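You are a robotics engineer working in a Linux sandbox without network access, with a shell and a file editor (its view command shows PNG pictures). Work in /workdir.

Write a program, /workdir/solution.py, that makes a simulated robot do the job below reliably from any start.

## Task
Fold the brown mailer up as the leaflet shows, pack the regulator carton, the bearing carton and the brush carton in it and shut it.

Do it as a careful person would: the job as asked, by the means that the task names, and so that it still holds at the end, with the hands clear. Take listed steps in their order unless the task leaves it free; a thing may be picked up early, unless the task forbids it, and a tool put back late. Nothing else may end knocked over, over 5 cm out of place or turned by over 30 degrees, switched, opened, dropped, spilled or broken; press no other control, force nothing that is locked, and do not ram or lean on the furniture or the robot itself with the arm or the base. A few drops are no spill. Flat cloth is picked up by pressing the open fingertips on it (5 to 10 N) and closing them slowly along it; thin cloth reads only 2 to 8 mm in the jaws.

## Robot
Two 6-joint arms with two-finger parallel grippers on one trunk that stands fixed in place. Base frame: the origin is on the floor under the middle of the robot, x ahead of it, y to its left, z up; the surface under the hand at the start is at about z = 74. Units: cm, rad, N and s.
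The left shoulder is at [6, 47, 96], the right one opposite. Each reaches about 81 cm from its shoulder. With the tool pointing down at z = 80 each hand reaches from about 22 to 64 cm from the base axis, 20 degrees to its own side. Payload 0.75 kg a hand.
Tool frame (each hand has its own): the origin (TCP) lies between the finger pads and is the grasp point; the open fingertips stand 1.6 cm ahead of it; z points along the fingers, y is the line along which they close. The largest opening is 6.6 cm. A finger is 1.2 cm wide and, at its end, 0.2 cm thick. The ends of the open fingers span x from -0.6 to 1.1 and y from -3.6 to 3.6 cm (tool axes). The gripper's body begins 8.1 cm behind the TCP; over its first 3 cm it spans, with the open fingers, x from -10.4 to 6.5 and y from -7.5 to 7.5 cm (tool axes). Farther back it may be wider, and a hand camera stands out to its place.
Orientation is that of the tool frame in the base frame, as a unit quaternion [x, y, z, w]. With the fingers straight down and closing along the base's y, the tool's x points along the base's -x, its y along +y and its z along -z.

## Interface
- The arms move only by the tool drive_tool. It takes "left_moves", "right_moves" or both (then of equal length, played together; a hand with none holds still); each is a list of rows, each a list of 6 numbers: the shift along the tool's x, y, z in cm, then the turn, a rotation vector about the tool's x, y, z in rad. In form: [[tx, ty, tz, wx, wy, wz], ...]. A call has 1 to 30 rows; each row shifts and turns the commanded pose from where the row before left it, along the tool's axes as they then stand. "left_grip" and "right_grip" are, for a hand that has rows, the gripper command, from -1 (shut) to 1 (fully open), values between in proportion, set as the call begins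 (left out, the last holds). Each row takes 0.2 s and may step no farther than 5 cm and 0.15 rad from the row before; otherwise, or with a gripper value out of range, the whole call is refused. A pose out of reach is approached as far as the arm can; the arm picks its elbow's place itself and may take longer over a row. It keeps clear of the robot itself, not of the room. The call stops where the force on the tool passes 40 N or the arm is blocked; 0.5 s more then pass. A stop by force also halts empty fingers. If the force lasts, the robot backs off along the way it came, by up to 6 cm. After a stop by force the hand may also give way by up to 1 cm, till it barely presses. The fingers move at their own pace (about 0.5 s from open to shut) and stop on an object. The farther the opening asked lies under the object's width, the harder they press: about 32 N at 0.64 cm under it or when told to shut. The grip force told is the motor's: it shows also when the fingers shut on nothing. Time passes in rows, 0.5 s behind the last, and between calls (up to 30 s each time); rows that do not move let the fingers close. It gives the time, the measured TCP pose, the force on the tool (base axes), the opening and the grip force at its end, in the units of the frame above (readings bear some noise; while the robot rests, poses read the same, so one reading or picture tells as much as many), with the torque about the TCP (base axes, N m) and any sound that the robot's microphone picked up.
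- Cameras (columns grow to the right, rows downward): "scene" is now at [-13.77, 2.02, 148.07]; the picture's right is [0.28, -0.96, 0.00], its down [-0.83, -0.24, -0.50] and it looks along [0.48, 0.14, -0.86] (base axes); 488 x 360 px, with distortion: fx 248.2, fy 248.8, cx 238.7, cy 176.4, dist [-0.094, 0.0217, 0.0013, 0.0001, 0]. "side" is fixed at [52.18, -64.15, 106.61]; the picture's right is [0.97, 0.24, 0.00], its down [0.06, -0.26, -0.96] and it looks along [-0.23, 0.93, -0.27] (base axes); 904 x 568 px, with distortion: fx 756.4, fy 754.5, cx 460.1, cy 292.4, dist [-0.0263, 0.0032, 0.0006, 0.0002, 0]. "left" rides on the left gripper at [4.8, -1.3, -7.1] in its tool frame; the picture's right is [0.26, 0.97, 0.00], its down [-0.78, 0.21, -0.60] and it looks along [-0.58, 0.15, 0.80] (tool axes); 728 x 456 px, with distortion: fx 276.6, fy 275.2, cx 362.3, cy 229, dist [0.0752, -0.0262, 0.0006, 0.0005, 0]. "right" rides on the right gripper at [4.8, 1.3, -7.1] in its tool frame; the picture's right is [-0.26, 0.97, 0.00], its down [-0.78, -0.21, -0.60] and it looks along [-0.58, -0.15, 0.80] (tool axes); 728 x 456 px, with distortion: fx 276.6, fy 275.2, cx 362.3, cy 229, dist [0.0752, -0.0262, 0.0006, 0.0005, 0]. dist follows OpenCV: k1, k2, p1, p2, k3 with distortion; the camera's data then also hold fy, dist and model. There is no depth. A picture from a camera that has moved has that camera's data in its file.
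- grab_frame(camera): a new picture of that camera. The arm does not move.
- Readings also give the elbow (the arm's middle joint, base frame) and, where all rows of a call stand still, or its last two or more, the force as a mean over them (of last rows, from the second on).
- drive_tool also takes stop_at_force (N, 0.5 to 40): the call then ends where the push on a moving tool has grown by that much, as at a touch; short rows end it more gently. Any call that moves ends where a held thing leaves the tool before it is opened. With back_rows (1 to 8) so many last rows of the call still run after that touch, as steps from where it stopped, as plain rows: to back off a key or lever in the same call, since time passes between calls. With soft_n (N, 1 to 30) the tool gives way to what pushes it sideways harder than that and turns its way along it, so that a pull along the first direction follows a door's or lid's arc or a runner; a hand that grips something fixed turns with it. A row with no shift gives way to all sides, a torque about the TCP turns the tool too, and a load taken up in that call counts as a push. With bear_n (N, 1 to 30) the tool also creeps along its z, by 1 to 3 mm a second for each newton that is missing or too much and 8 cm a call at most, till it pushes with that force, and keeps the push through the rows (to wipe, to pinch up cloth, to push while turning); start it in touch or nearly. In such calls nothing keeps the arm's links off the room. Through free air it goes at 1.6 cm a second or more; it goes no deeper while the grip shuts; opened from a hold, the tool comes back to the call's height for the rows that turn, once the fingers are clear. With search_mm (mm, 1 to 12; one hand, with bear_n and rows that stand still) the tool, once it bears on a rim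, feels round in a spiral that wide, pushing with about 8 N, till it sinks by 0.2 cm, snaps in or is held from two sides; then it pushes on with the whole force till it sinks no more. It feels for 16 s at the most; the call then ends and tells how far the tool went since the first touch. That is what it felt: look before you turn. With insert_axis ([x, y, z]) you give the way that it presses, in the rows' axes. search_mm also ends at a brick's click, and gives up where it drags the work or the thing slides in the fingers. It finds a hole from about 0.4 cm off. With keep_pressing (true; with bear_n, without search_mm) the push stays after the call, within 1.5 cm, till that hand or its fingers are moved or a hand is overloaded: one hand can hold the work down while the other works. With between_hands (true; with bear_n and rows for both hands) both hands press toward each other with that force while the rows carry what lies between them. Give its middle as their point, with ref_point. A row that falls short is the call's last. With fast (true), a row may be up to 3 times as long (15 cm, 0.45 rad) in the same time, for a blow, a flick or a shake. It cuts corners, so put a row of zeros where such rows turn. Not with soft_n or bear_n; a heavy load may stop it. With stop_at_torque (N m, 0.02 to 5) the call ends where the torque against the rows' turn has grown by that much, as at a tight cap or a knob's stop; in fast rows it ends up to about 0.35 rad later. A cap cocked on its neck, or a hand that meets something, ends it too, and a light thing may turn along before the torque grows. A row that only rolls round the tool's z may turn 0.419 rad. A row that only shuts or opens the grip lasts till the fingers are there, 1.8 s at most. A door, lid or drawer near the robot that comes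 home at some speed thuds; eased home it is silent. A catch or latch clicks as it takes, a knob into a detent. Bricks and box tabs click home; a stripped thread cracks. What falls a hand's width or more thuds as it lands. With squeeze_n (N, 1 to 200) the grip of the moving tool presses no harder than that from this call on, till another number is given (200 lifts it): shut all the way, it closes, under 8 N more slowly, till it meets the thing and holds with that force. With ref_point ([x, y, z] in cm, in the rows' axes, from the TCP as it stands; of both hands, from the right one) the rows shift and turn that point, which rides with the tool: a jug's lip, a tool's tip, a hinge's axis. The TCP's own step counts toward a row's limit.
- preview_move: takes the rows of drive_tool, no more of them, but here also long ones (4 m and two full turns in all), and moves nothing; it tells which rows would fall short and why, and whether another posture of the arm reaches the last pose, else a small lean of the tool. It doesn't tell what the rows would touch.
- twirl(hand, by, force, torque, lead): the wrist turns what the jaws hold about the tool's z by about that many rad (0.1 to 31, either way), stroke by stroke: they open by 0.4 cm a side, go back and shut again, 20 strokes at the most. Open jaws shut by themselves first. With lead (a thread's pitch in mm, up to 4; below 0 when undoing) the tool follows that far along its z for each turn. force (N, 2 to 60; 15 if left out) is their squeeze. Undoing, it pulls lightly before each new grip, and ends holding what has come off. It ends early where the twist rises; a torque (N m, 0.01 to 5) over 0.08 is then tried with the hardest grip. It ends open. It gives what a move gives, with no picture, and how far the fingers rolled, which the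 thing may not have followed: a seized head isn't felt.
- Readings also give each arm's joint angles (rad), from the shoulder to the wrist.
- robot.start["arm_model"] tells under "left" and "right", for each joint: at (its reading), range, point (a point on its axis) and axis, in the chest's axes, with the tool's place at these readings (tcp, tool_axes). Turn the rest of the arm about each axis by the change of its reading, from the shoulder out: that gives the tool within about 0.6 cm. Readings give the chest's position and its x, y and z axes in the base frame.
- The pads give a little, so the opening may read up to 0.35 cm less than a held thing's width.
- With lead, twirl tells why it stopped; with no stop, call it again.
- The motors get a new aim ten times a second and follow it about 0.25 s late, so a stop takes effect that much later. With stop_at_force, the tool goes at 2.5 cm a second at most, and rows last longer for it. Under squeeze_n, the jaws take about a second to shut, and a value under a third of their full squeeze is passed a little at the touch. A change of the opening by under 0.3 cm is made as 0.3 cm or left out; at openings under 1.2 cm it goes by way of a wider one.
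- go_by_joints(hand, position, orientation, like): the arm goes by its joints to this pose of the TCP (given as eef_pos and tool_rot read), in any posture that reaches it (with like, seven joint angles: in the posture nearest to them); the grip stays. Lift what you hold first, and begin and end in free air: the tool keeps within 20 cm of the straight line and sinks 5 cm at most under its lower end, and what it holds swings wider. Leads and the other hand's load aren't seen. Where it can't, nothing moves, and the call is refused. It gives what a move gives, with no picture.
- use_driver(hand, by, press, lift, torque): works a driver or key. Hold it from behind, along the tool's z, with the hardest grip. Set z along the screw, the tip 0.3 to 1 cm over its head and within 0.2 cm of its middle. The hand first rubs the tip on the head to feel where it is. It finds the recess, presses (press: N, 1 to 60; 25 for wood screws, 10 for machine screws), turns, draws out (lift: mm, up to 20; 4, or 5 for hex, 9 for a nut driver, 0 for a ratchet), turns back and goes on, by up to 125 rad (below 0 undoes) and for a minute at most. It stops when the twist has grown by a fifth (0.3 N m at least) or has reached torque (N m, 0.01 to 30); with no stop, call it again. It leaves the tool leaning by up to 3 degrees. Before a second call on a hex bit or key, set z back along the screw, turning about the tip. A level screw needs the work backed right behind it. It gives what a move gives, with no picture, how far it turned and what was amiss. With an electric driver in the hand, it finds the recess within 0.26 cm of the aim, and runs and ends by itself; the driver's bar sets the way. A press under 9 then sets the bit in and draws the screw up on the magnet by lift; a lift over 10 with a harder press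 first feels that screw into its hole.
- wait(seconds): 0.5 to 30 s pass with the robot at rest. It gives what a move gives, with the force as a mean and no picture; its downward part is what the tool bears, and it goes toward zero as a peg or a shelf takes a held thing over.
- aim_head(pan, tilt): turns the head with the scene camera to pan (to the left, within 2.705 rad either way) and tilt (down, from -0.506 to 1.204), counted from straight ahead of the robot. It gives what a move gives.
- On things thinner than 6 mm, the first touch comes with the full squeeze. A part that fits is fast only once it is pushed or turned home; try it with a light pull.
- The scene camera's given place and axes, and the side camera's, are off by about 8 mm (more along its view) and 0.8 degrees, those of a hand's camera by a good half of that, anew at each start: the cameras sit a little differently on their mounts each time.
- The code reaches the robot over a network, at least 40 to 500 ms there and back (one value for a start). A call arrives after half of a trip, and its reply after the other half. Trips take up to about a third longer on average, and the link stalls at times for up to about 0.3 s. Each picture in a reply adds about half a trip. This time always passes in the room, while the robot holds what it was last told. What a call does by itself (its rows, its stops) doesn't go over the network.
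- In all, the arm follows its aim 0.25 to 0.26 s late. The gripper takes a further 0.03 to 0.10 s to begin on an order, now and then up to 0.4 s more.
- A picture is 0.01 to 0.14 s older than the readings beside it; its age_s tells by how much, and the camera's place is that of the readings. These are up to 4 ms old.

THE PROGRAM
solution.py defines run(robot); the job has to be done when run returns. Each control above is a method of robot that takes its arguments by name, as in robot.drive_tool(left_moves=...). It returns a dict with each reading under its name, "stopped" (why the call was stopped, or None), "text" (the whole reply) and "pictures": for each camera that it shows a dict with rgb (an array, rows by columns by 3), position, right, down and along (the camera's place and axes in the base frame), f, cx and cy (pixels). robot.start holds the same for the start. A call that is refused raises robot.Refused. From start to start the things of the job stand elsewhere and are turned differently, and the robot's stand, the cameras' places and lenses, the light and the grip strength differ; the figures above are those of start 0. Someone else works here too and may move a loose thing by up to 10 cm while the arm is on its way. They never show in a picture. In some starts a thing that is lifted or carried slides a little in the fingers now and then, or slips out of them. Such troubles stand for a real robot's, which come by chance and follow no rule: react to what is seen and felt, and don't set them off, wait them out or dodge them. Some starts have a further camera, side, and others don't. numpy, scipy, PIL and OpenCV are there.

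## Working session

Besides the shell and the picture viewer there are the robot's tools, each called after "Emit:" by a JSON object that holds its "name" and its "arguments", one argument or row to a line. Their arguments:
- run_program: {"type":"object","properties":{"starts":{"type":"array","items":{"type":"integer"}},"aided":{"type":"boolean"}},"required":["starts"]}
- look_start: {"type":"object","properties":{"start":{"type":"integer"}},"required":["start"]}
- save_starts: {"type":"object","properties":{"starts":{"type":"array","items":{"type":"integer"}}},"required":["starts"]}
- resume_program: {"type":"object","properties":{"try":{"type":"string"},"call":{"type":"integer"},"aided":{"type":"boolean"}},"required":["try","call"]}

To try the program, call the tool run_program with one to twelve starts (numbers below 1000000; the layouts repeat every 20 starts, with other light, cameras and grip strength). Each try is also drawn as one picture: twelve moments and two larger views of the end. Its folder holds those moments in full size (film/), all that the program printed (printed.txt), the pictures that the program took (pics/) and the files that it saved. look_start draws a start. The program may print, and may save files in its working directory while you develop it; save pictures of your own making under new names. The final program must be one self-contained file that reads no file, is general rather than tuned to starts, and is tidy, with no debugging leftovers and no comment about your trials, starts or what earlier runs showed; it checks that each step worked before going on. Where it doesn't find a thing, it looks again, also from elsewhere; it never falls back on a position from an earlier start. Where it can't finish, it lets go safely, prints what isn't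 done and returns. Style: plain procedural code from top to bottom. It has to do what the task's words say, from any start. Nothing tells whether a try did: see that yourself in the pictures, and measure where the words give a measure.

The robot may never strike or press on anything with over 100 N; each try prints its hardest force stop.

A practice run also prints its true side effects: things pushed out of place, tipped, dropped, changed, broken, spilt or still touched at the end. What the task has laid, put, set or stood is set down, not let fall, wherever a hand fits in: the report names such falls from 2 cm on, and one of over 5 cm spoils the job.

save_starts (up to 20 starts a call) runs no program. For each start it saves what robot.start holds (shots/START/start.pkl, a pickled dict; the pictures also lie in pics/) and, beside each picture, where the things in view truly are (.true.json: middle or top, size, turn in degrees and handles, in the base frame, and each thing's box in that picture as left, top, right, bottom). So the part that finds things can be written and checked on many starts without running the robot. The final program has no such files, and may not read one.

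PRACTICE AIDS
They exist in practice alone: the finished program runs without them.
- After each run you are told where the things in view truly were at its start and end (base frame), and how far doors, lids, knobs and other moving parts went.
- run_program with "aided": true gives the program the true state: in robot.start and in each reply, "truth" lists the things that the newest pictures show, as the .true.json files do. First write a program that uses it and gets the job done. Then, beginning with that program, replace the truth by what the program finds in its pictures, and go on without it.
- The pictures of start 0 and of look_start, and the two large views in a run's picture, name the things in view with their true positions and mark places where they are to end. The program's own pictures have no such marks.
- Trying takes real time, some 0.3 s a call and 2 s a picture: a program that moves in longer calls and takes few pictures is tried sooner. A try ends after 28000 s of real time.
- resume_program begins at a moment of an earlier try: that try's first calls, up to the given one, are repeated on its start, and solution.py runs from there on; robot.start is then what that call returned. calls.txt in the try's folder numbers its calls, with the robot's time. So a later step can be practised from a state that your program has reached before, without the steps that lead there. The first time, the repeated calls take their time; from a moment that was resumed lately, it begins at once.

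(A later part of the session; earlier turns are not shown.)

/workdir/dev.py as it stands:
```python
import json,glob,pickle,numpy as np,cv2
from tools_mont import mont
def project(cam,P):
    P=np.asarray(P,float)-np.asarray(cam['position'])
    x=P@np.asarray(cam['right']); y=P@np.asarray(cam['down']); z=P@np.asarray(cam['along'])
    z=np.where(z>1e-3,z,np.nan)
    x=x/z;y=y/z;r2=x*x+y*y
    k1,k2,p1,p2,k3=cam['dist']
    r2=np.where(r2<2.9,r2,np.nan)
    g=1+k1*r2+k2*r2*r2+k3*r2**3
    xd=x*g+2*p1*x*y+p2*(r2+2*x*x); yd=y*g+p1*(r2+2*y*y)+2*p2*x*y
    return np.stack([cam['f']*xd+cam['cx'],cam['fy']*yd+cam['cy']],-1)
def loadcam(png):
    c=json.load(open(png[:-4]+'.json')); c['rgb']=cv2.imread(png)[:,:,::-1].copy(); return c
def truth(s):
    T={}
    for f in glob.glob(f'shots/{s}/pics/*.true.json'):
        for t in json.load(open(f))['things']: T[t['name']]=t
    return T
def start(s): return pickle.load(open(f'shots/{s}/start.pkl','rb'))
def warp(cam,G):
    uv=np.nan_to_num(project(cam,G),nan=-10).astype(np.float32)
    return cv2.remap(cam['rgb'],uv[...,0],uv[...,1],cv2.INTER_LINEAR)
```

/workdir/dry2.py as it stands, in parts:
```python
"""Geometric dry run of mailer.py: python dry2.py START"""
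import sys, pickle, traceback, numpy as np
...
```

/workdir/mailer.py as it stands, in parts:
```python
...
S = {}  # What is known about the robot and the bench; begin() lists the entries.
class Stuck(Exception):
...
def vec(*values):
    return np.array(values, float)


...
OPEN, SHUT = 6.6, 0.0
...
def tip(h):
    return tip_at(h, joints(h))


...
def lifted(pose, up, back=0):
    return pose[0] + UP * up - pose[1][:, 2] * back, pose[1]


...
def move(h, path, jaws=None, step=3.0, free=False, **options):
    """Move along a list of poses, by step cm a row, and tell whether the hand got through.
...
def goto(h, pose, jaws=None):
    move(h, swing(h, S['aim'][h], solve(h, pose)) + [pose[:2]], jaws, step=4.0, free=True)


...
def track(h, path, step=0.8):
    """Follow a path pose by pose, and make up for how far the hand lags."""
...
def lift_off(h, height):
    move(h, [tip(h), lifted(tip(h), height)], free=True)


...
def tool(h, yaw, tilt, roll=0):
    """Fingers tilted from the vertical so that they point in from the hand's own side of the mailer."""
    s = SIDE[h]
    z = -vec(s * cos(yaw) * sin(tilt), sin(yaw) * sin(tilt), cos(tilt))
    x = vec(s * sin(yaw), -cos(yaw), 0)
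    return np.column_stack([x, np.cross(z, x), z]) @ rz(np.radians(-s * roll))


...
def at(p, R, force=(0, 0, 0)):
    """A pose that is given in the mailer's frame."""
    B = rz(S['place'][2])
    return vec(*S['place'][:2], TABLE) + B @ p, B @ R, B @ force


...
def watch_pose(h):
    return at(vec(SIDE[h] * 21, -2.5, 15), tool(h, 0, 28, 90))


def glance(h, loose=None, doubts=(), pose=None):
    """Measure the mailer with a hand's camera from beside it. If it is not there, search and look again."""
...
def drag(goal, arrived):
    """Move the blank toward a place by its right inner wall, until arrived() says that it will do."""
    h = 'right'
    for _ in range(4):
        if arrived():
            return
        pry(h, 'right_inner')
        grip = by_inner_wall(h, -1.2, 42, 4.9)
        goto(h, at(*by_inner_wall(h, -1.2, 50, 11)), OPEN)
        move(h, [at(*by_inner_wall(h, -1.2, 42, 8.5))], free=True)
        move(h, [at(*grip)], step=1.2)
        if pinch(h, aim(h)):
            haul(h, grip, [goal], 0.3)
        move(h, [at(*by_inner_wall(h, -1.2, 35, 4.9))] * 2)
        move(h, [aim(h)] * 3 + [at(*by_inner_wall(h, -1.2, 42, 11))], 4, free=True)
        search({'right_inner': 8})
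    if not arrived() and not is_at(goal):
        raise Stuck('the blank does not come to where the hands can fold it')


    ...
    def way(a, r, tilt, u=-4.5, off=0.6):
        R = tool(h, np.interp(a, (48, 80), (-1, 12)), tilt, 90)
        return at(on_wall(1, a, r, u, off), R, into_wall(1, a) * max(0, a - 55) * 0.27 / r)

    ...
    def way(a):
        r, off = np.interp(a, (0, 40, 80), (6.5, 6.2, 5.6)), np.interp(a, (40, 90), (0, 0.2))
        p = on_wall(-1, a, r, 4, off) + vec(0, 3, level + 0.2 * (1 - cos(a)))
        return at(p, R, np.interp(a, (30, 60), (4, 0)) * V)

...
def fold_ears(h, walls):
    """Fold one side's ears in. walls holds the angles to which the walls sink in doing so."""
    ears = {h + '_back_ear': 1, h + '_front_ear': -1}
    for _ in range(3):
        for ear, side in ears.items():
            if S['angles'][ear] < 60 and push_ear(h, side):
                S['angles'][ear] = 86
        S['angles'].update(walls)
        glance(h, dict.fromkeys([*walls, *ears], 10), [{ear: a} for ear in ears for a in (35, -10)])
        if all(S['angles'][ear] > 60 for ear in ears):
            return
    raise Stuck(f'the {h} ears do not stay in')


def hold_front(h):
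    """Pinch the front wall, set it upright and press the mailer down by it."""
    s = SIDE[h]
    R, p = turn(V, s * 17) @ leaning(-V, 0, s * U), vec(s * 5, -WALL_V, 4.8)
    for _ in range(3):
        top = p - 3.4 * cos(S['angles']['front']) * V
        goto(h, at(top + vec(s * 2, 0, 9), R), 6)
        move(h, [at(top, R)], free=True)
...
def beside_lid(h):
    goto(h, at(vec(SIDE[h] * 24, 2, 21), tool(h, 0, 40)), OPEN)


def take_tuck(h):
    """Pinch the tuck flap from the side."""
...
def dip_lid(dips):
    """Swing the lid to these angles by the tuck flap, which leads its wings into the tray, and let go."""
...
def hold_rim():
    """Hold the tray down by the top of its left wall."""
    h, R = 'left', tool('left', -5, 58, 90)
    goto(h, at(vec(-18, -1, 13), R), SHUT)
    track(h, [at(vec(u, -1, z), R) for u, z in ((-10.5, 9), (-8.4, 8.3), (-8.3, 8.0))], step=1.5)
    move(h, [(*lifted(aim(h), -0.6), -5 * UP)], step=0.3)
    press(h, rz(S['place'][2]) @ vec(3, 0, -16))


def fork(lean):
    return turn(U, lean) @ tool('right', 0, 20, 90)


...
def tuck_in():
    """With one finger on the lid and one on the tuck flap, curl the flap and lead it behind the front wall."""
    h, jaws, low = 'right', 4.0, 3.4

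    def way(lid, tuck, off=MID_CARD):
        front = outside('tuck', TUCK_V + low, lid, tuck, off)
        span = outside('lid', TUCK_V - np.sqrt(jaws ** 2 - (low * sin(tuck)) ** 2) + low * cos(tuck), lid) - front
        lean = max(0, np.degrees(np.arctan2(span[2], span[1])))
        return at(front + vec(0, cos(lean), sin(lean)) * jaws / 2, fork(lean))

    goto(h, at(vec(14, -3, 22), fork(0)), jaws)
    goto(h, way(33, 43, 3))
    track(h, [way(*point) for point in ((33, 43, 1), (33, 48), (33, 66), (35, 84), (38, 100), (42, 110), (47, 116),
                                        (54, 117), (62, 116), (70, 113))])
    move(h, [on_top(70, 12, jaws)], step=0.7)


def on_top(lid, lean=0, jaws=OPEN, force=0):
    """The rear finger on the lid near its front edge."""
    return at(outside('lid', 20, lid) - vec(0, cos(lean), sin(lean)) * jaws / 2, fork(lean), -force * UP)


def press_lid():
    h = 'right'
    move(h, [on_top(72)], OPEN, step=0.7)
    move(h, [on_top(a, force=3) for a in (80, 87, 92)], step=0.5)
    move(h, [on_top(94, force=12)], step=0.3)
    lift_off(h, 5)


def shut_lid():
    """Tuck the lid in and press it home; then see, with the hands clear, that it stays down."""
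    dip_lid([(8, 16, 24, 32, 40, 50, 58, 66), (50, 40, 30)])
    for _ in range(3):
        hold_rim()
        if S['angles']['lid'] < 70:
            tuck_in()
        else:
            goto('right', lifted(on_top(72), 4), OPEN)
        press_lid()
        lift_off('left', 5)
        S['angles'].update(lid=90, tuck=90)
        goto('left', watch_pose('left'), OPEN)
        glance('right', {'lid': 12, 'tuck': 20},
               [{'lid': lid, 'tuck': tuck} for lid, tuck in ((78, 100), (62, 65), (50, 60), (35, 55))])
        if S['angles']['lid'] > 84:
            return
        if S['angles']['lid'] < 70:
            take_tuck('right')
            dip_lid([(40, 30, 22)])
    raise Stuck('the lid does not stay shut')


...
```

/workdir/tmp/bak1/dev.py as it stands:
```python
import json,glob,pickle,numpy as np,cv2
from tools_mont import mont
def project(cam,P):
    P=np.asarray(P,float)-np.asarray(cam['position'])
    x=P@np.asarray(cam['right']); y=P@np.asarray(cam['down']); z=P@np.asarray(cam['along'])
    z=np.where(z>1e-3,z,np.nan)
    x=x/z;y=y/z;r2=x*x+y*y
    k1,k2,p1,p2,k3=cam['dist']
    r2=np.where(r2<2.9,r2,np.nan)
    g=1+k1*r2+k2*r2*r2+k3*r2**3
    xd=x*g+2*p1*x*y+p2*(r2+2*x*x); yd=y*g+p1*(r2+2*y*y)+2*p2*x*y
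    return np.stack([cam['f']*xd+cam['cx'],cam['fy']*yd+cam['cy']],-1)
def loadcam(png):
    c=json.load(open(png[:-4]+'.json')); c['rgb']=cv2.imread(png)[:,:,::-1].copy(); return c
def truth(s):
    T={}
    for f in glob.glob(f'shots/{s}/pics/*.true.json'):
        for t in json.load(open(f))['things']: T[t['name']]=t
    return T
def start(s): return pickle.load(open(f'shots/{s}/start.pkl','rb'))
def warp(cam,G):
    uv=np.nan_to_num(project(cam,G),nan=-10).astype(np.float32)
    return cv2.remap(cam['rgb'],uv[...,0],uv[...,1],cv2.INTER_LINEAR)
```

```bash
cd /workdir && for d in runs/070_start21 runs/070_start3 runs/071_start14; do echo "== $d"; grep -E 'tuck_in|press_lid|shut_lid' $d/log.txt | cut -c1-150; done
```

```text
== runs/070_start21
535 tuck_in:1936 r [14.1 -3.1 21.8] e [0.1 -0.1 -0.2] F [3 -3 -1] w 4.0 
536 tuck_in:1937 r [0. -0.9 20.1] e [0. -0. -0.1] F [5 -3 -2] w 4.0 
537 tuck_in:1938 r [-0.1 -1.2 18.1] e [-0.1 0.1 -0.1] F [0 1 1] w 4.0 
538 tuck_in:1938 r [0.1 -1.6 17.] e [0. 0.2 -0.2] F [0 0 2] w 4.0 tf=54 
539 tuck_in:1938 r [-0.1 -1.8 16.1] e [-0.1 0.1 -0.] F [0 0 2] w 4.0 tf=62 l=34 
540 tuck_in:1938 r [-0.1 -2.1 14.7] e [-0.2 -0.2 -0.1] F [-2 -1 3] w 4.04 tf=75 l=39 
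541 tuck_in:1938 r [-0.1 -1.8 13.5] e [-0.3 -0.4 -0.1] F [-1 -2 4] w 4.06 tf=92 l=43 
542 tuck_in:1938 r [-0.1 -1.7 12.7] e [-0.4 -0.5 0.1] F [0 -2 4] w 4.09 tf=101 l=46 
543 tuck_in:1938 r [-0.1 -1.7 11.7] e [-0.4 -0.5 0.2] F [0 -2 5] w 4.12 @33.4,2.5,74.2 -88/0 bru[32.3, -0.5, 75.1]-179/0 tf=106 l=52 
544 tuck_in:1938 r [-0.1 -2.3 10.5] e [-0.5 -0.7 -0.] F [-4 0 2] w 4.12 l=61 
545 tuck_in:1938 r [0.1 -2.5 9.5] e [-0.4 -0.6 -0.1] F [-5 -1 0] w 4.06 l=68 
546 tuck_in:1938 r [0.1 -2.9 8.5] e [-0.4 -0.4 0.] F [0 -2 3] w 4.04 @33.8,2.4,74.1 -87/0 bru[32.7, -0.6, 75.1]-179/0 tf=102 l=74 
548 tuck_in:1940 r [0.1 -3.2 9.1] e [0.1 0. -0.3] F [-5 3 -1] w 4.04 bea[32.0, 5.8, 77.1]3/0 
548 tuck_in:1940 r [0.1 -3.2 9.1] e [0.1 0. -0.3] F [-5 3 -1] w 4.04 
549 press_lid:1950 r [0. -4.7 9.6] e [0. -0. 0.] F [4 -1 1] w 6.6 
550 press_lid:1951 r [0.1 -5.1 7.] e [0.1 0. -0.] F [2 0 7] w 6.58 tf=88 l=92 
551 press_lid:1952 r [0.1 -5.1 7.] e [0.1 0. 0.2] F [8 -3 20] w 6.53 
552 press_lid:1953 r [0.2 -5.2 11.6] e [0.1 -0.1 -0.4] F [-1 0 -2] w 6.6 
553 shut_lid:1966 l [-8.7 -1.7 11.4] e [-0.1 -0. 0.] F [1 2 -2] w 0.0 
554 shut_lid:1968 l [-20.9 -2.3 15.4] e [0.1 0.2 0.4] F [0 0 -2] w 6.6 
== runs/070_start3
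477 tuck_in:1936 r [14.2 -3. 21.5] e [0.2 0. -0.5] F [3 -2 -1] w 3.99 
478 tuck_in:1937 r [0.3 -0.7 20.] e [0.3 0.1 -0.1] F [4 -3 -1] w 3.99 
479 tuck_in:1938 r [-0. -1.6 18.2] e [-0. -0.2 -0.] F [-1 -1 1] w 3.99 
480 tuck_in:1938 r [-0.1 -1.5 17.1] e [-0.2 -0.1 -0.] F [-1 0 2] w 3.99 tf=50 
481 tuck_in:1938 r [-0.2 -1.8 16.] e [-0.3 -0.2 -0.] F [0 0 2] w 4.03 tf=62 
482 tuck_in:1938 r [-0.1 -1.9 14.8] e [-0.4 -0.3 0.1] F [0 -1 3] w 4.03 l=39 tf=74 
483 tuck_in:1938 r [-0.1 -2.1 13.5] e [-0.5 -0.7 0.] F [-1 -1 3] w 4.06 l=44 tf=85 
484 tuck_in:1938 r [-0.1 -1.7 12.7] e [-0.6 -0.8 0.2] F [0 0 4] w 4.06 l=47 tf=97 
485 tuck_in:1938 r [-0.1 -1.7 11.8] e [-0.7 -0.8 0.3] F [-1 -1 5] w 4.09 @32.8,1.2,74.1 -91/0 l=52 tf=104 
486 tuck_in:1938 r [-0. -2.2 10.5] e [-0.7 -0.9 0.1] F [-7 0 1] w 4.09 l=61 
488 tuck_in:1938 r [-0. -2.6 9.6] e [-0.7 -0.9 0.2] F [-4 -2 4] w 4.06 l=66 
488 tuck_in:1938 r [-0. -2.6 9.6] e [-0.7 -0.9 0.2] F [-4 -2 4] w 4.06 
489 tuck_in:1938 r [0.5 -2.8 8.4] e [-0.2 -0.6 0.1] F [-2 -1 4] w 4.06 @33.2,1.1,74.1 -91/0 bru[32.4, -1.5, 75.1]1/0 l=74 tf=101 
490 tuck_in:1940 r [0.2 -3.1 9.1] e [0.2 0.1 -0.3] F [2 -2 1] w 3.99 
491 press_lid:1950 r [0.1 -4.6 9.6] e [0.1 0.1 -0.] F [4 -2 1] w 6.61 
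492 press_lid:1951 r [0.2 -5. 7.1] e [0.2 0.1 -0.] F [2 0 8] w 6.58 l=92 tf=88 
493 press_lid:1952 r [0.2 -5. 7.] e [0.2 0.1 0.2] F [8 -4 24] w 6.54 
494 press_lid:1953 r [0.3 -5. 11.3] e [0.1 -0. -0.7] F [-1 0 -3] w 6.61 
495 shut_lid:1966 l [-8.7 -2. 10.9] e [-0.1 -0.1 -0.1] F [2 2 -3] w 0.0 
496 shut_lid:1968 l [-21. -2.2 15.3] e [-0. 0.3 0.3] F [0 0 -3] w 6.58 
== runs/071_start14
470 tuck_in:1971 r [14.1 -2.9 21.8] e [0.1 0.1 -0.2] F [3 -2 -1] w 3.98 
471 tuck_in:1972 r [0.2 -0.9 20.1] e [0.2 -0.1 -0.1] F [4 -4 0] w 3.98 
472 tuck_in:1973 r [-0.1 -1.3 18.] e [-0.1 0. -0.2] F [0 1 1] w 3.98 
473 tuck_in:1973 r [-0. -1.6 17.1] e [-0.1 0. -0.1] F [1 0 2] w 3.98 tf=51 
474 tuck_in:1973 r [-0.1 -1.9 16.1] e [-0.2 -0.1 -0.1] F [0 0 2] w 3.99 tf=63 
475 tuck_in:1973 r [-0.1 -2. 14.8] e [-0.2 -0.3 -0.] F [0 -1 3] w 4.0 l=38 tf=80 
476 tuck_in:1973 r [-0.1 -1.8 13.5] e [-0.3 -0.5 0.] F [1 -1 4] w 4.02 l=42 tf=96 
477 tuck_in:1973 r [-0.1 -1.7 12.5] e [-0.4 -0.6 -0.] F [0 -3 4] w 4.04 l=47 tf=107 
478 tuck_in:1973 r [-0.1 -1.8 11.5] e [-0.5 -0.7 -0.1] F [-3 0 3] w 4.07 l=53 tf=113 
479 tuck_in:1973 r [-0.1 -2.3 10.6] e [-0.6 -0.8 -0.1] F [-4 -1 2] w 4.06 l=60 
480 tuck_in:1973 r [-0. -2.7 9.5] e [-0.6 -0.8 -0.2] F [-3 -2 1] w 4.03 l=67 
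482 tuck_in:1973 r [0.2 -3.2 8.6] e [-0.4 -1. 0.] F [-4 -1 0] w 4.03 @33.3,1.5,74.2 -88/0 l=73 tf=108 
482 tuck_in:1973 r [0.2 -3.2 8.6] e [-0.4 -1. 0.] F [-4 -1 0] w 4.03 
483 tuck_in:1975 r [0. -2.8 9.8] e [0. 0.4 0.4] F [4 -2 2] w 3.99 l=68 tf=104 
484 press_lid:1985 r [0.1 -3.8 10.1] e [0.1 0.8 0.5] F [3 0 2] w 6.6 
485 press_lid:1986 r [0.2 -4.5 7.2] e [0.2 0.6 0.1] F [1 1 8] w 6.59 l=91 tf=88 
486 press_lid:1987 r [0.2 -4.5 7.2] e [0.2 0.6 0.4] F [6 -2 21] w 6.55 
487 press_lid:1988 r [0.3 -4.3 11.8] e [0.1 0.2 -0.4] F [-1 1 -3] w 6.59 
488 shut_lid:2001 l [-7.9 -0. 14.2] e [0.2 0.7 1.3] F [0 0 -3] w 0.0 
489 shut_lid:2003 l [-20.9 -2.7 15.6] e [0.1 -0.2 0.6] F [2 3 -1] w 6.6 
```

```bash
cd /workdir && for d in runs/069_start4 runs/069_start9 runs/070_start6 runs/070_start8 runs/071_start7 runs/071_start10 runs/071_start13; do echo "== $d"; grep -E 'tuck_in' $d/log.txt | sed -n '6,15p' | sed -E 's/^[0-9]+ tuck_in:[0-9]+ r //; s/ e \[[^]]*\] F \[[^]]*\] w [0-9.]+//' | tr '\n' '|' | cut -c1-500; echo; done
```

```text
== runs/069_start4
[-0.1 -2. 14.9] l=38 tf=74 |[-0.1 -1.8 13.6] l=42 tf=95 |[-0.1 -1.7 12.9] l=45 tf=103 |[-0.1 -1.8 11.6] l=53 tf=115 |[-0.1 -2.2 10.5] l=61 |[-0.1 -2.6 9.5] l=68 |[-0. -3. 8.7] l=72 tf=113 |[-0.1 -3.1 9.7] l=69 tf=104 |

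== runs/069_start9
[-0.1 -2. 14.7] l=38 tf=78 |[-0.1 -1.8 13.6] l=42 tf=92 |[-0.2 -1.8 12.7] l=47 tf=102 |[-0.2 -1.9 11.6] l=53 tf=110 |[-0.2 -2.4 10.5] l=62 |[-0.1 -2.8 9.6] l=68 tf=108 |[-0.1 -3.1 8.6] l=75 |[-0.1 -2.9 9.8] l=68 tf=103 |

== runs/070_start6
[-0.1 -2. 14.8] l=39 tf=76 |[-0.1 -1.8 13.5] l=43 tf=95 |[-0.2 -1.7 12.6] l=48 tf=104 |[-0.2 -1.8 11.5] l=54 tf=112 |[-0.2 -2.3 10.6] l=60 |[-0.1 -2.7 9.6] l=67 |[0.1 -3.3 8.5] l=74 tf=107 |[0.1 -3.3 8.5] |[0. -3.1 9.5] @35.9,1.2,74.1 -84/0 reg[35.1, 4.5, 75.3]5/0 bea[34.3, 4.9, 77.1]-176/0 bru[35.7, -1.7, 75.1]-176/0 tf=102 |[0. -3.1 9.5] |

== runs/070_start8
[-0.1 -1.9 14.8] l=38 tf=76 |[-0.1 -2. 13.5] l=44 tf=88 |[-0.1 -1.8 12.7] l=47 tf=99 |[-0.2 -1.8 11.7] l=53 tf=108 |[-0.2 -2.2 10.5] l=61 tf=111 |[-0. -2.7 9.5] l=67 |[0.2 -3. 8.5] @33.1,2.0,74.1 -89/0 l=73 tf=107 |[0.2 -3. 8.5] |[0.1 -3.1 9.4] bru[32.4, -0.8, 75.1]-179/0 tf=102 |

== runs/071_start7
[-0.1 -2. 14.8] l=40 tf=78 |[-0.2 -1.9 13.5] l=45 tf=94 |[-0.2 -1.8 12.6] l=49 tf=102 |[-0.2 -1.9 11.5] l=56 tf=111 |[-0.2 -2.3 10.7] l=61 |[-0.1 -2.7 9.6] l=68 |[0.1 -3. 8.6] l=75 |[0.1 -3.1 9.6] l=72 tf=102 |[0.1 -3.1 9.6] |[0.1 -3.1 9.6] |

== runs/071_start10
[-0.1 -2. 14.7] l=39 tf=75 |[-0.1 -2.1 13.4] l=44 tf=86 |[-0.1 -1.7 12.7] tf=100 |[-0.1 -1.6 11.7] l=52 tf=108 |[-0.1 -2.1 10.5] l=60 |[-0. -2.6 9.5] l=67 tf=109 |[0. -3.1 8.6] l=73 tf=105 |[-0. -3.3 9.5] tf=103 |[-0. -3.3 9.5] |

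== runs/071_start13
[-0.1 -2.2 14.8] l=40 tf=71 |[-0.1 -2. 13.6] l=44 tf=85 |[-0.1 -1.6 12.6] l=48 tf=102 |[-0.1 -1.7 11.6] l=54 tf=108 |[-0.1 -2.1 10.5] l=62 tf=110 |[-0.1 -2.8 9.6] l=68 tf=105 |[-0.1 -3.1 8.5] l=76 |[0. -2.9 9.6] l=74 tf=102 |
```

```bash
cd /workdir && awk '/MARK 9 /{f=1} f{print} /MARK 10 /{exit}' runs/071_start10/log.txt | sed -n '14,75p' | cut -c1-170
```

```text
250 right_back:1737 r [14.8 18.7 16.1] e [-0.2 -0. 0.2] F [2 -4 2] w 0.0 
251 right_back:1738 r [5. 9.1 19.4] e [-0. -0. -1.] F [-4 5 -2] w 0.0 bw=81 
252 right_back:1739 r [5.1 7. 19.8] e [0.1 0.2 -0.8] F [-3 6 -1] w 0.0 bw=86 
253 right_back:1740 r [15.2 13.4 18.7] e [0.2 0.1 -0.5] F [-3 5 -2] w 0.0 
254 right_back:1741 r [24.1 1.8 22.2] e [0.1 -0.2 0.2] F [-2 5 -1] w 0.0 
255 glance:863 r [20.9 -2.4 15.4] e [-0.1 0.1 0.4] F [-1 1 2] w 6.58 
 view 38 glance:865 right wrong=0.3 [38.13 6.97 -91.43] back=85.5 right_outer=32.9 right_top=2.0 right_inner=33.0 err [-0.47 -0.73 0.57] 
 doubts glance:865 [-14.1, -14.0]
257 iron:1758 r [20.9 -0.7 14.] e [-0.3 0.1 0.2] F [-1 0 2] w 0.0 
258 iron:1759 r [6.8 -0.4 10.7] e [0.1 0.4 0.1] F [2 -2 3] w 0.0 row=81 rfe=89 rbe=88 rwt=7 riw=56 
259 iron:1761 r [6.3 -1.1 9.] e [0. -0.3 -0.5] F [2 -1 6] w 0.0 row=90 rbe=90 rwt=12 riw=68 
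260 iron:1761 r [5.8 -1.2 8.2] e [-0.2 -0.4 -0.6] F [0 3 28] w 0.0 bw=83 row=87 rwt=85 riw=30 
261 iron:1761 r [5.7 -1.2 7.5] e [-0. -0.5 -0.4] F [0 0 22] w 0.0 riw=26 
262 iron:1761 r [5.6 -1.2 7.1] e [0. -0.5 -0.4] F [0 0 19] w 0.0 riw=32 
263 iron:1763 r [21.2 -1. 14.3] e [0.1 -0.2 -0.4] F [-2 3 -2] w 0.0 rfe=86 rwt=47 riw=36 
264 roll_side:1775 r [24.1 -3. 17.1] e [0.1 0. 0.1] F [0 1 -2] w 0.0 
265 roll_side:1776 r [21.1 -2.4 12.1] e [-0.1 0.1 0.] F [2 -2 2] w 6.58 
266 roll_side:1777 r [12.3 -2.4 8.] e [0.2 0.1 0.2] F [4 -3 1] w 6.58 row=54 rbe=81 rwt=52 
267 roll_side:1778 r [6.7 -2.4 5.8] e [-0.1 0.1 0.1] F [5 -3 1] w 6.58 row=77 rfe=88 rbe=95 rwt=63 riw=45 
268 roll_side:1780 r [6.3 -2.4 5.2] e [-0.1 0.1 0.] F [6 -3 2] w 5.69 row=84 rbe=88 rwt=65 riw=48 
269 roll_side:1780 r [6.5 -2.4 3.6] e [-0.1 0.1 0.3] F [4 -3 2] w 4.8 row=88 rwt=75 riw=58 
270 roll_side:1780 r [6.9 -2.2 2.5] e [-0.1 0.2 0.3] F [1 -1 2] w 3.96 rwt=80 riw=69 
271 roll_side:1780 r [7.2 -2.3 1.8] e [-0.2 0.1 0.2] F [5 -3 2] w 3.18 rwt=85 riw=73 
272 roll_side:1786 r [8.2 -2.7 1.8] e [-0.2 -0.3 -0.7] F [-13 6 -5] w 0.82 @38.5,7.6,74.2 -93/0 row=90 rwt=69 riw=111 
273 roll_side:1787 r [8.3 -2.7 1.8] e [-0.1 -0.3 -0.7] F [-12 5 -4] w 0.82 
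274 roll_side:1788 r [8.3 -2.8 1.9] e [-0.1 -0.4 -0.7] F [-8 3 -6] w 0.89 
275 roll_side:1791 r [8.3 -2.8 1.8] e [-0.1 -0.4 -0.2] F [1 -2 11] w 0.89 
276 roll_side:1791 r [8.3 -2.8 1.2] e [-0.1 -0.4 -0.3] F [0 -1 9] w 0.92 rwt=78 riw=102 
277 roll_side:1791 r [8.3 -2.7 0.7] e [-0.1 -0.3 -0.3] F [0 0 10] w 0.93 
278 roll_side:1792 r [8.8 -2.7 1.3] e [0.4 -0.3 -0.9] F [0 1 -3] w 3.52 
279 roll_side:1793 r [8.2 -2.4 9.2] e [-0.2 -0.2 -0.8] F [-6 3 0] w 3.52 
280 glance:863 r [20.9 -2.5 15.2] e [-0.1 -0. 0.2] F [-3 4 -1] w 6.6 
 view 39 glance:865 right wrong=0.0 [37.94 6.91 -93.37] back=82.4 right_outer=82.3 right_top=45.0 right_inner=45.0 err [-0.46 -0.59 -0.37] 
 doubts glance:865 [-13.4, 0.1]
282 right_back:1736 r [24. 4.1 22.3] e [0. 0.1 0.3] F [-1 1 -2] w 0.0 
283 right_back:1737 r [14.9 18.8 16.] e [-0.1 0.1 0.1] F [1 -5 2] w 0.0 
284 right_back:1738 r [5. 9. 19.6] e [-0. -0.1 -0.8] F [-4 5 -2] w 0.0 
285 right_back:1739 r [5. 6.2 19.8] e [-0. 0.2 -0.9] F [-3 5 -2] w 0.0 bw=89 
286 right_back:1740 r [15.1 13. 18.6] e [0.1 -0.2 -0.6] F [-3 4 -3] w 0.0 
287 right_back:1741 r [24. 2.1 22.2] e [-0. 0.1 0.2] F [-2 4 -1] w 0.0 
288 glance:863 r [21.2 -2.6 14.9] e [0.2 -0.1 -0.1] F [-1 0 1] w 6.55 
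 view 40 glance:865 right wrong=0.3 [37.94 6.78 -93.5] back=85.6 right_outer=89.2 right_top=45.0 right_inner=45.0 err [-0.46 -0.72 -0.5] 
 doubts glance:865 [-20.2, 0.0]
290 iron:1758 r [21.1 -0.8 14.3] e [-0.1 -0. 0.5] F [-1 1 1] w 0.0 
291 iron:1759 r [6.7 -0.4 10.5] e [-0.1 0.4 -0.] F [1 -2 3] w 0.0 
292 iron:1761 r [6.3 -1.3 8.6] e [-0. -0.5 -0.9] F [1 -2 2] w 0.0 
293 iron:1761 r [6.1 -1.3 8.1] e [0. -0.5 -0.7] F [16 -4 34] w 0.0 rfe=91 rbe=91 rwt=85 riw=94 heard: click, click
294 iron:1761 r [5.9 -1.3 7.5] e [0.2 -0.6 -0.5] F [15 -7 30] w 0.0 rwt=94 riw=86 
295 iron:1761 r [5.8 -1.3 7.2] e [0.2 -0.6 -0.3] F [13 -8 28] w 0.0 
296 iron:1763 r [21.1 -1. 14.5] e [0. -0.2 -0.3] F [-1 3 -2] w 0.0 
MARK 10 roll and lock the right wall | call 296 t 608.0 @38.4,7.5,74.1 -93/0 fw=90 bw=89 row=90 rfe=90 rbe=90 lfe=85 lbe=87 rwt=94 riw=86 liw=20 tf=12 
```

```bash
cd /workdir && awk '/MARK 9 /{f=1} f{print} /MARK 10 /{exit}' runs/071_start18/log.txt | sed -n '14,75p' | cut -c1-170
```

```text
316 right_back:1737 r [14.8 18.9 16.] e [-0.2 0.2 0.1] F [1 -5 1] w 0.0 
317 right_back:1738 r [4.8 9. 19.5] e [-0.2 -0.1 -0.8] F [-4 6 -2] w 0.0 bw=81 
318 right_back:1739 r [5.1 6.8 19.8] e [0.1 0. -0.8] F [-3 6 -2] w 0.0 bw=86 
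319 right_back:1740 r [15.2 13. 18.7] e [0.2 -0.2 -0.5] F [-2 5 -2] w 0.0 
320 right_back:1741 r [24. 1.7 22.2] e [-0. -0.3 0.2] F [-2 5 0] w 0.0 
321 glance:863 r [21. -2.3 15.1] e [-0. 0.2 0.1] F [0 0 2] w 6.59 
 view 42 glance:865 right wrong=6.8 [38.46 6.66 -89.93] back=85.0 right_outer=31.1 right_top=2.0 right_inner=21.0 err [0.06 -0.64 0.07] 
 doubts glance:865 [-14.0, -9.5]
323 iron:1758 r [20.9 -0.6 14.1] e [-0.3 0.2 0.3] F [-1 1 3] w 0.0 
324 iron:1759 r [6.9 -0.2 10.9] e [0.1 0.6 0.3] F [2 -1 3] w 0.0 riw=51 rwt=7 row=83 rfe=89 rbe=88 
325 iron:1761 r [6.2 -1.3 9.] e [-0.1 -0.5 -0.5] F [1 -2 7] w 0.0 riw=70 rwt=13 row=90 rbe=90 
326 iron:1761 r [5.7 -1.2 8.3] e [-0.3 -0.4 -0.5] F [2 1 31] w 0.0 riw=31 rwt=85 row=88 bw=82 
327 iron:1761 r [5.6 -1.3 7.6] e [-0.1 -0.6 -0.4] F [2 0 24] w 0.0 
328 iron:1761 r [5.5 -1.3 7.2] e [-0.1 -0.5 -0.3] F [2 -2 22] w 0.0 
329 iron:1763 r [21. -1.1 14.5] e [-0.1 -0.4 -0.3] F [-2 3 -2] w 0.0 riw=35 rwt=47 rfe=86 
330 roll_side:1775 r [24. -2.8 17.] e [0. 0.2 0.] F [-1 1 -2] w 0.0 
331 roll_side:1776 r [21.1 -2.4 12.1] e [-0. 0.1 0.1] F [3 -2 1] w 6.58 
332 roll_side:1777 r [12.3 -2.4 7.9] e [0.1 0.1 0.] F [4 -2 1] w 6.58 riw=38 rwt=54 row=54 rbe=81 
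333 roll_side:1778 r [6.7 -2.4 5.8] e [-0. 0.1 0.2] F [4 -3 1] w 6.58 riw=45 rwt=64 row=77 rfe=88 rbe=92 
334 roll_side:1780 r [6.5 -2.4 5.4] e [0.1 0.1 0.2] F [4 -3 2] w 5.68 riw=47 rwt=66 row=83 rbe=88 
335 roll_side:1780 r [6.5 -2.5 3.6] e [-0.1 0. 0.2] F [5 -3 2] w 4.79 riw=58 rwt=76 row=88 
336 roll_side:1780 r [6.8 -2.4 2.5] e [-0.2 0.1 0.3] F [5 -2 2] w 4.0 riw=69 rwt=79 
338 roll_side:1780 r [7.4 -2.6 1.4] e [-0. -0.1 -0.2] F [-5 3 0] w 3.04 riw=82 
338 roll_side:1780 r [7.4 -2.6 1.4] e [-0. -0.1 -0.2] F [-5 3 0] w 3.04 
339 roll_side:1786 r [8.4 -2.9 1.4] e [0. -0.5 -0.7] F [-6 2 -3] w 0.81 @38.1,7.1,74.2 -91/0 riw=112 rwt=68 row=90 
340 roll_side:1787 r [8.5 -3. 1.4] e [0.1 -0.6 -0.7] F [-5 2 -3] w 0.81 
341 roll_side:1788 r [8.5 -3. 1.5] e [0.1 -0.6 -0.6] F [-5 3 -4] w 0.88 
342 roll_side:1791 r [8.4 -2.9 1.3] e [-0. -0.5 -0.3] F [1 -2 9] w 0.88 
343 roll_side:1791 r [8.4 -2.8 1.1] e [-0. -0.4 -0.] F [2 -2 13] w 0.92 riw=108 rwt=72 
344 roll_side:1791 r [8.4 -2.8 0.4] e [-0. -0.4 -0.3] F [0 -2 10] w 0.92 riw=103 rwt=77 
345 roll_side:1792 r [8.9 -2.6 1.4] e [0.5 -0.2 -0.8] F [-1 1 -4] w 3.51 
346 roll_side:1793 r [8.6 -2.4 9.6] e [0.2 -0.2 -0.4] F [-6 4 -1] w 3.51 
347 glance:863 r [20.8 -2.7 15.] e [-0.2 -0.2 0.] F [-1 4 -1] w 6.59 
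 view 43 glance:865 right wrong=2.7 [38.43 6.69 -91.11] back=82.4 right_outer=83.5 right_top=45.0 right_inner=45.0 err [0.13 -0.61 -0.11] 
 doubts glance:865 [-11.8, 0.1]
349 right_back:1736 r [24. 4. 22.3] e [0. 0. 0.3] F [-1 0 -1] w 0.0 
350 right_back:1737 r [14.9 18.8 16.3] e [-0.1 0. 0.3] F [2 -4 1] w 0.0 
351 right_back:1738 r [5.3 9.1 19.4] e [0.3 -0. -1.] F [-3 4 -2] w 0.0 
352 right_back:1739 r [5.2 6.4 19.6] e [0.2 0.3 -1.1] F [-3 5 -3] w 0.0 bw=89 
353 right_back:1740 r [15.3 13.2 18.1] e [0.3 0. -1.1] F [-2 6 -3] w 0.0 @38.3,7.3,74.2 -90/0 
354 right_back:1741 r [24.3 1.9 22.1] e [0.3 -0.1 0.1] F [-2 4 0] w 0.0 
355 glance:863 r [20.7 -2.4 15.4] e [-0.3 0.1 0.4] F [0 1 2] w 6.58 
 view 44 glance:865 right wrong=2.7 [38.42 6.59 -90.85] back=86.8 right_outer=90.5 right_top=45.0 right_inner=45.0 err [0.12 -0.71 -0.85] 
 doubts glance:865 [-17.7, 0.0]
357 iron:1758 r [21.1 -0.8 13.8] e [-0.1 -0. 0.] F [-1 1 1] w 0.0 
358 iron:1759 r [6.6 -0.5 10.6] e [-0.2 0.4 0.1] F [2 -2 2] w 0.0 
359 iron:1761 r [6.3 -1.2 8.6] e [0.1 -0.4 -1.] F [2 -2 2] w 0.0 
360 iron:1761 r [6.1 -1.2 8.3] e [0.1 -0.4 -0.6] F [10 -2 34] w 0.0 riw=96 rwt=84 rbe=90 heard: click, click
361 iron:1761 r [5.9 -1.2 7.7] e [0.2 -0.5 -0.3] F [5 -3 24] w 0.0 riw=86 rwt=94 
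362 iron:1761 r [5.9 -1.2 7.3] e [0.3 -0.4 -0.2] F [6 -5 24] w 0.0 
363 iron:1763 r [21.1 -1.1 14.5] e [0. -0.4 -0.3] F [-2 3 -2] w 0.0 
MARK 10 roll and lock the right wall | call 363 t 713.0 @38.3,7.3,74.2 -90/0 riw=86 rwt=94 row=90 rfe=90 lbe=85 tf=11 rbe=90 bw=89 liw=19 lfe=82 fw=90 
```

```bash
cd /workdir && cp mailer.py old/mailer_071.py && python - <<'EOF'
s = open('mailer.py').read()
def rep(a, b):
    global s
    assert s.count(a) == 1, (s.count(a), a)
    s = s.replace(a, b)
rep('''    """Hold the tray down by the top of its left wall."""
    h, R = 'left', tool('left', -5, 58, 90)
    goto(h, at(vec(-18, -1, 13), R), SHUT)
''', '''    """Hold the tray down by the top of its left wall. The fingertips stop short of where the wing passes."""
    h, R = 'left', tool('left', -5, 58, 90)
    glance(h, {'lid': 6, 'tuck': 12})
    goto(h, at(vec(-18, -1, 13), R), SHUT)
''')
rep('''    goto(h, at(vec(14, -3, 22), fork(0)), jaws)
    goto(h, way(33, 43, 3))
    track(h, [way(*point) for point in ((33, 43, 1), (33, 48), (33, 66), (35, 84), (38, 100), (42, 110), (47, 116),
                                        (54, 117), (62, 116), (70, 113))])
    move(h, [on_top(70, 12, jaws)], step=0.7)
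''', '''    glance(h, {'lid': 6, 'tuck': 12})
    beside_lid(h)
    hold_rim()
    S['place'] = S['place_for'][h]
    goto(h, at(vec(14, -3, 22), fork(0)), jaws)
    goto(h, way(33, 43, 3))
    track(h, [way(*point) for point in ((33, 43, 1), (33, 48), (33, 66), (35, 84), (38, 100), (42, 112), (47, 119),
                                        (54, 120), (62, 118), (70, 113))])
    move(h, [on_top(70, 12, jaws)], step=0.7)
    move('left', [tip('left'), lifted(tip('left'), 1.5, 2), lifted(tip('left'), 2, 8)], free=True)
''')
rep('''    move(h, [on_top(94, force=12)], step=0.3)
    lift_off(h, 5)
''', '''    if tip(h)[0][2] < on_top(92)[0][2] + 1.2:
        move(h, [on_top(94, force=12)], step=0.3)
    lift_off(h, 5)
''')
rep('''    for _ in range(3):
        hold_rim()
        if S['angles']['lid'] < 70:
            tuck_in()
        else:
            goto('right', lifted(on_top(72), 4), OPEN)
        press_lid()
        lift_off('left', 5)
        S['angles'].update(lid=90, tuck=90)
        goto('left', watch_pose('left'), OPEN)
        glance('right', {'lid': 12, 'tuck': 20},
               [{'lid': lid, 'tuck': tuck} for lid, tuck in ((78, 100), (62, 65), (50, 60), (35, 55))])
        if S['angles']['lid'] > 84:
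            return
        if S['angles']['lid'] < 70:
            take_tuck('right')
            dip_lid([(40, 30, 22)])
''', '''    for _ in range(4):
        if tucked():
            goto('right', lifted(on_top(66), 4), OPEN)
        else:
            tuck_in()
        press_lid()
        S['angles'].update(lid=90, tuck=90)
        goto('left', watch_pose('left'), OPEN)
        glance('right', {'lid': 12, 'tuck': 20},
               [{'lid': lid, 'tuck': tuck} for lid, tuck in ((78, 100), (66, 103), (60, 65), (50, 60), (35, 55))])
        if S['angles']['lid'] > 84:
            return
        if not tucked():
            take_tuck('right')
            dip_lid([(40, 30, 22)])
''')
rep('''def shut_lid():
''', '''def tucked():
    """Whether the tuck flap is behind the front wall; left to itself, it would spring farther open."""
    return S['angles']['lid'] > 56 and S['angles']['tuck'] > 85


def shut_lid():
''')
open('mailer.py', 'w').write(s)
EOF
sed -n '38,50p' runs/071_start10/log.txt | cut -c1-330; timeout 300 python dry2.py 17 runs/071_start17/mk_17.pkl | cut -c1-200
```

```text
34 straddle:1266 r [20.5 -1.3 2.1] e [0.3 -0.1 -0.] F [0 0 2] w 6.6 M [-0.04 -0.1] 
35 straddle:1266 r [20.4 -1.3 1.2] e [0.3 -0. -0.1] F [0 0 2] w 6.6 M [-0.04 -0.11] 
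36 straddle:1267 r [20.4 -1.3 0.4] e [0.2 -0.1 -0.1] F [4 -4 11] w 6.6 M [-0.18 -0.51] 
37 straddle:1268 r [20.4 -1.4 0.3] e [-0. -0. -0.1] F [3 -3 18] w 6.6 M [-0.08 -0.58] 
38 straddle:1271 r [20.3 -1.4 0.2] e [-0. 0. -0.] F [8 -4 24] w 6.6 M [-0.14 -0.23] 
39 straddle:1271 r [20.3 -1.4 0.2] e [-0.1 0. -0.] F [10 -7 24] w 6.48 M [-0.2 0.77] 
40 rock:1290 r [20.3 -1.3 0.3] e [-0. 0. 0.1] F [3 -1 8] w 6.21 @35.4,1.4,74.2 -92/0 stopped in row 1 (right hand): the force on the tool passed its limit at 40 N (the readings are from after the stop); the commande STOP
41 rock:1294 r [19. -1.3 2.7] e [-0.1 0.1 -0.4] F [4 1 19] w 6.31 
42 rock:1296 r [20.3 -1.4 6.] e [0. -0.1 -0.3] F [-4 2 -1] w 6.6 @34.9,1.3,74.2 -92/0 
43 glance:863 r [21.2 -2.9 14.9] e [0.2 -0.4 -0.1] F [-3 2 -1] w 6.6 
 view 17 glance:865 right wrong=0.3 [34.52 0.9 -92.71] back=-0.4 lid=0.5 tuck=-0.4 right_inner=0.8 err [-0.38 -0.4 -0.71] 
45 pry:1332 r [19.9 -0.8 7.2] e [-0.3 0.4 0.2] F [2 -1 2] w 6.6 
46 straddle:1266 r [20.3 -1.4 3.2] e [0.1 -0.1 -0.] F [0 0 1] w 6.6 M [-0.06 -0.09] 
   17 dip_lid<shut_lid r:table=-0.1
time 76 calls 33 pics 3
```

Emit:
{"name": "resume_program", "arguments": {
  "try": "071_start17",
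  "call": 468,
  "aided": true
}}

```text
start 17: the program ran to its end; ended at 1052 s after 36 calls; force stops 0; side effects: none; picture: runs/072_start17/film.png
truly, at the start (base frame, cm): brown mailer middle [27.7, 19.4, 74.1], turned -67.0 degrees; regulator carton middle [49.1, -7.1, 75.0], turned 27.0 degrees; brown mailer inside top [28.1, 19.5, 74.3], turned -67.0 degrees; bearing carton middle [65.1, 17.7, 74.8], turned -55.0 degrees; brush carton middle [50.8, 7.5, 74.8], turned -35.0 degrees; brown mailer back wall middle [36.2, 22.9, 74.1], turned to -0.0 degrees (shut 90.0, open 0.0); brown mailer right inner wall middle [35.4, 1.1, 74.1], turned to 0.0 degrees (shut 90.0, open 0.0); brown mailer right wall top middle [34.0, 4.5, 74.1], turned to 0.0 degrees (shut 90.0, open 0.0); brown mailer left back ear middle [31.8, 33.0, 74.1], turned to 0.0 degrees (shut 90.0, open 0.0); brown mailer right front ear middle [23.7, 5.7, 74.1], turned to -0.0 degrees (shut 90.0, open 0.0); brown mailer right outer wall middle [32.5, 8.0, 74.1], turned to -0.0 degrees (shut 90.0, open 0.0); brown mailer left outer wall middle [23.0, 30.7, 74.1], turned to -0.0 degrees (shut 90.0, open 0.0); brown mailer lid middle [44.4, 26.3, 74.1], turned to -0.0 degrees (shut 90.0, open 0.0); brown mailer left lid wing middle [40.4, 35.8, 74.1], turned to 0.0 degrees (shut 90.0, open 0.0); brown mailer left wall top middle [21.5, 34.2, 74.1], turned to 0.0 degrees (shut 90.0, open 0.0); brown mailer right back ear middle [40.3, 12.7, 74.1], turned to 0.0 degrees (shut 90.0, open 0.0)
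truly, at the end (base frame, cm): brown mailer middle [36.0, 2.0, 74.1], turned -90.0 degrees; regulator carton middle [36.1, 5.0, 75.3], turned 0.0 degrees; brown mailer inside top [36.4, 2.0, 74.3], turned -90.0 degrees; bearing carton middle [35.2, 6.1, 77.1], turned 180.0 degrees; brush carton middle [36.3, -1.3, 75.1], turned -178.0 degrees; brown mailer left wall top middle [36.0, 10.6, 81.1], turned to 80.2 degrees (shut 90.0, open 0.0); brown mailer right wall top middle [36.0, -6.5, 81.1], turned to 79.6 degrees (shut 90.0, open 0.0); brown mailer left outer wall middle [36.0, 10.9, 77.6], turned to 89.7 degrees (shut 90.0, open 0.0); brown mailer left front ear middle [32.8, 10.5, 77.5], turned to 89.5 degrees (shut 90.0, open 0.0); brown mailer right outer wall middle [36.0, -6.8, 77.6], turned to 89.7 degrees (shut 90.0, open 0.0); brown mailer left lid wing middle [36.1, 9.8, 78.3], turned to 89.2 degrees (shut 90.0, open 0.0); brown mailer left inner wall middle [36.0, 10.2, 77.8], turned to 99.1 degrees (shut 90.0, open 0.0); brown mailer right front ear middle [32.8, -6.5, 77.5], turned to 89.5 degrees (shut 90.0, open 0.0); brown mailer right inner wall middle [36.0, -6.1, 77.8], turned to 99.7 degrees (shut 90.0, open 0.0); brown mailer right lid wing middle [36.2, -5.6, 78.3], turned to 90.8 degrees (shut 90.0, open 0.0); brown mailer left back ear middle [39.0, 10.6, 77.4], turned to 89.5 degrees (shut 90.0, open 0.0)
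truly, parts that move: brown mailer back wall turns from 90 (shut) to 0 (open) degrees: -0 at the start, -0.2 to 161.1 on the way, 89.8 at the end; brown mailer right inner wall turns from 90 (shut) to 0 (open) degrees: 0 at the start, 0 to 111.3 on the way, 99.7 at the end; brown mailer right wall top turns from 90 (shut) to 0 (open) degrees: 0 at the start, -3.2 to 88.8 on the way, 79.6 at the end; brown mailer left back ear turns from 90 (shut) to 0 (open) degrees: 0 at the start, -68 to 170 on the way, 89.5 at the end; brown mailer right front ear turns from 90 (shut) to 0 (open) degrees: -0 at the start, -26.6 to 160.3 on the way, 89.5 at the end; brown mailer right outer wall turns from 90 (shut) to 0 (open) degrees: -0 at the start, -2.5 to 90.3 on the way, 89.7 at the end; brown mailer left outer wall turns from 90 (shut) to 0 (open) degrees: -0 at the start, -0.6 to 90.4 on the way, 89.7 at the end; brown mailer lid turns from 90 (shut) to 0 (open) degrees: -0 at the start, -1.2 to 91.5 on the way, 91.5 at the end
```

```bash
cd /workdir && cut -c1-170 runs/072_start17/log.txt
```

```text
resumed /workdir/runs/071_start17/mk_17.pkl
469 dip_lid:1935 r [4.4 -7.2 10.1] e [-0.1 0.1 -0.2] F [3 -2 5] w 0.17 l=66 
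470 dip_lid:1935 r [4.4 -3.2 16.6] e [-0.1 -0.2 -0.6] F [2 -1 0] w 0.17 l=34 tf=44 
471 leave_tuck:1873 r [16.8 -3.4 17.2] e [-0.2 -0.5 0.] F [-1 2 -3] w 3.98 
472 beside_lid:1856 r [24.1 2.2 21.1] e [0.1 0.2 0.1] F [0 0 -2] w 6.58 
473 glance:863 r [21.3 -2.6 14.8] e [0.3 -0.1 -0.2] F [0 1 1] w 6.58 
 view 63 glance:865 right wrong=1.5 [36.09 1.77 -89.9] lid=37.1 tuck=50.0 err [0.19 -0.33 0.1] 
475 beside_lid:1856 r [24. 2. 21.2] e [-0. 0. 0.2] F [0 0 -3] w 6.58 
476 glance:863 l [-21.2 -2.4 14.9] e [-0.2 0.1 -0.1] F [2 4 -1] w 6.61 
 view 64 glance:865 left wrong=1.5 [36.08 2.51 -89.18] lid=35.8 tuck=50.0 err [0.18 0.41 0.82] 
478 hold_rim:1946 l [-17.9 -1.1 13.2] e [0.1 -0.1 0.2] F [0 1 1] w 0.0 
479 hold_rim:1947 l [-10.6 -0.9 9.] e [-0.1 0.1 -0.] F [-2 -3 2] w 0.0 
480 hold_rim:1947 l [-8.4 -0.9 8.2] e [-0.1 0.2 -0.1] F [-3 -2 1] w 0.0 
481 hold_rim:1947 l [-8.3 -0.9 8.1] e [-0. 0.3 0.] F [-2 -2 2] w 0.0 
482 hold_rim:1948 l [-8.2 -0.9 7.7] e [0.1 0.3 0.3] F [-9 -5 13] w 0.0 
483 hold_rim:1949 l [-8.2 -0.9 7.7] e [-0. 0. -0.] F [-8 -4 19] w 0.0 
484 tuck_in:1976 r [14.2 -2.9 21.9] e [0.2 0.1 -0.1] F [3 -2 0] w 3.98 
485 tuck_in:1977 r [0.1 -0.8 19.8] e [0.1 0. -0.3] F [4 -3 -2] w 3.98 
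486 tuck_in:1978 r [-0. -1.3 18.2] e [-0. 0. -0.] F [-1 1 1] w 3.98 
487 tuck_in:1978 r [-0. -1.4 17.1] e [-0. 0.2 0.] F [0 0 2] w 3.98 tf=49 
488 tuck_in:1978 r [-0.2 -1.8 16.1] e [-0.2 0.1 0.1] F [1 0 2] w 3.98 tf=60 
489 tuck_in:1978 r [-0.2 -2.1 14.7] e [-0.3 -0.2 0.1] F [0 -1 3] w 4.0 l=39 tf=77 
490 tuck_in:1978 r [-0.2 -1.9 13.6] e [-0.5 -0.4 0.2] F [0 0 3] w 4.0 l=42 tf=95 
491 tuck_in:1978 r [-0.2 -1.7 12.6] e [-0.6 -0.6 0.3] F [2 -3 4] w 4.06 l=46 tf=106 
492 tuck_in:1978 r [-0.2 -1.6 11.5] e [-0.7 -0.6 0.3] F [-1 -3 3] w 4.12 l=53 tf=117 
493 tuck_in:1978 r [-0.1 -2. 10.5] e [-0.8 -0.7 0.2] F [-6 0 2] w 3.98 l=60 tf=119 
494 tuck_in:1978 r [0. -2.5 9.4] e [-0.8 -0.7 0.1] F [-6 1 0] w 3.95 l=68 
495 tuck_in:1978 r [0.1 -3. 8.8] e [-0.6 -0.6 0.4] F [-2 -2 3] w 3.89 l=72 tf=114 
496 tuck_in:1980 r [-0.1 -3. 9.7] e [-0.1 0.2 0.3] F [7 -3 3] w 3.92 l=69 tf=104 
497 tuck_in:1981 l [-15.7 -1.8 13.8] e [-0. -0.1 -0.] F [1 3 -2] w 0.0 
498 press_lid:1991 r [-0.2 -4.2 10.1] e [-0.2 0.5 0.4] F [5 -1 1] w 6.61 
499 press_lid:1992 r [-0.1 -4.8 7.2] e [-0.1 0.3 0.1] F [3 -1 13] w 6.55 l=92 tf=88 
500 press_lid:1994 r [-0.1 -4.8 7.2] e [-0.1 0.3 0.3] F [3 -2 21] w 6.55 
501 press_lid:1995 r [-0.2 -4.7 12.] e [-0.2 0. -0.2] F [-1 -1 -2] w 6.61 
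502 shut_lid:2013 l [-21.1 -2.3 15.1] e [-0.1 0.2 0.1] F [0 0 -4] w 6.61 
503 glance:863 r [21. -2.8 14.9] e [-0. -0.3 -0.1] F [-2 3 -1] w 6.61 
 view 65 glance:865 right wrong=0.0 [36.04 1.8 -89.39] lid=88.9 tuck=90.0 err [0.04 -0.2 0.61] 
 doubts glance:865 [-3.4, -7.6, -19.4, -15.9, -14.6]
MARK 18 shut the lid | call 504 t 1051.5 @36.0,2.0,74.1 -90/0 bw=90 riw=100 rwt=80 lbe=90 rfe=90 row=90 low=90 l=92 llw=89 lwt=80 rbe=90 liw=99 lfe=90 fw=89 tf=88 rlw=91 
```

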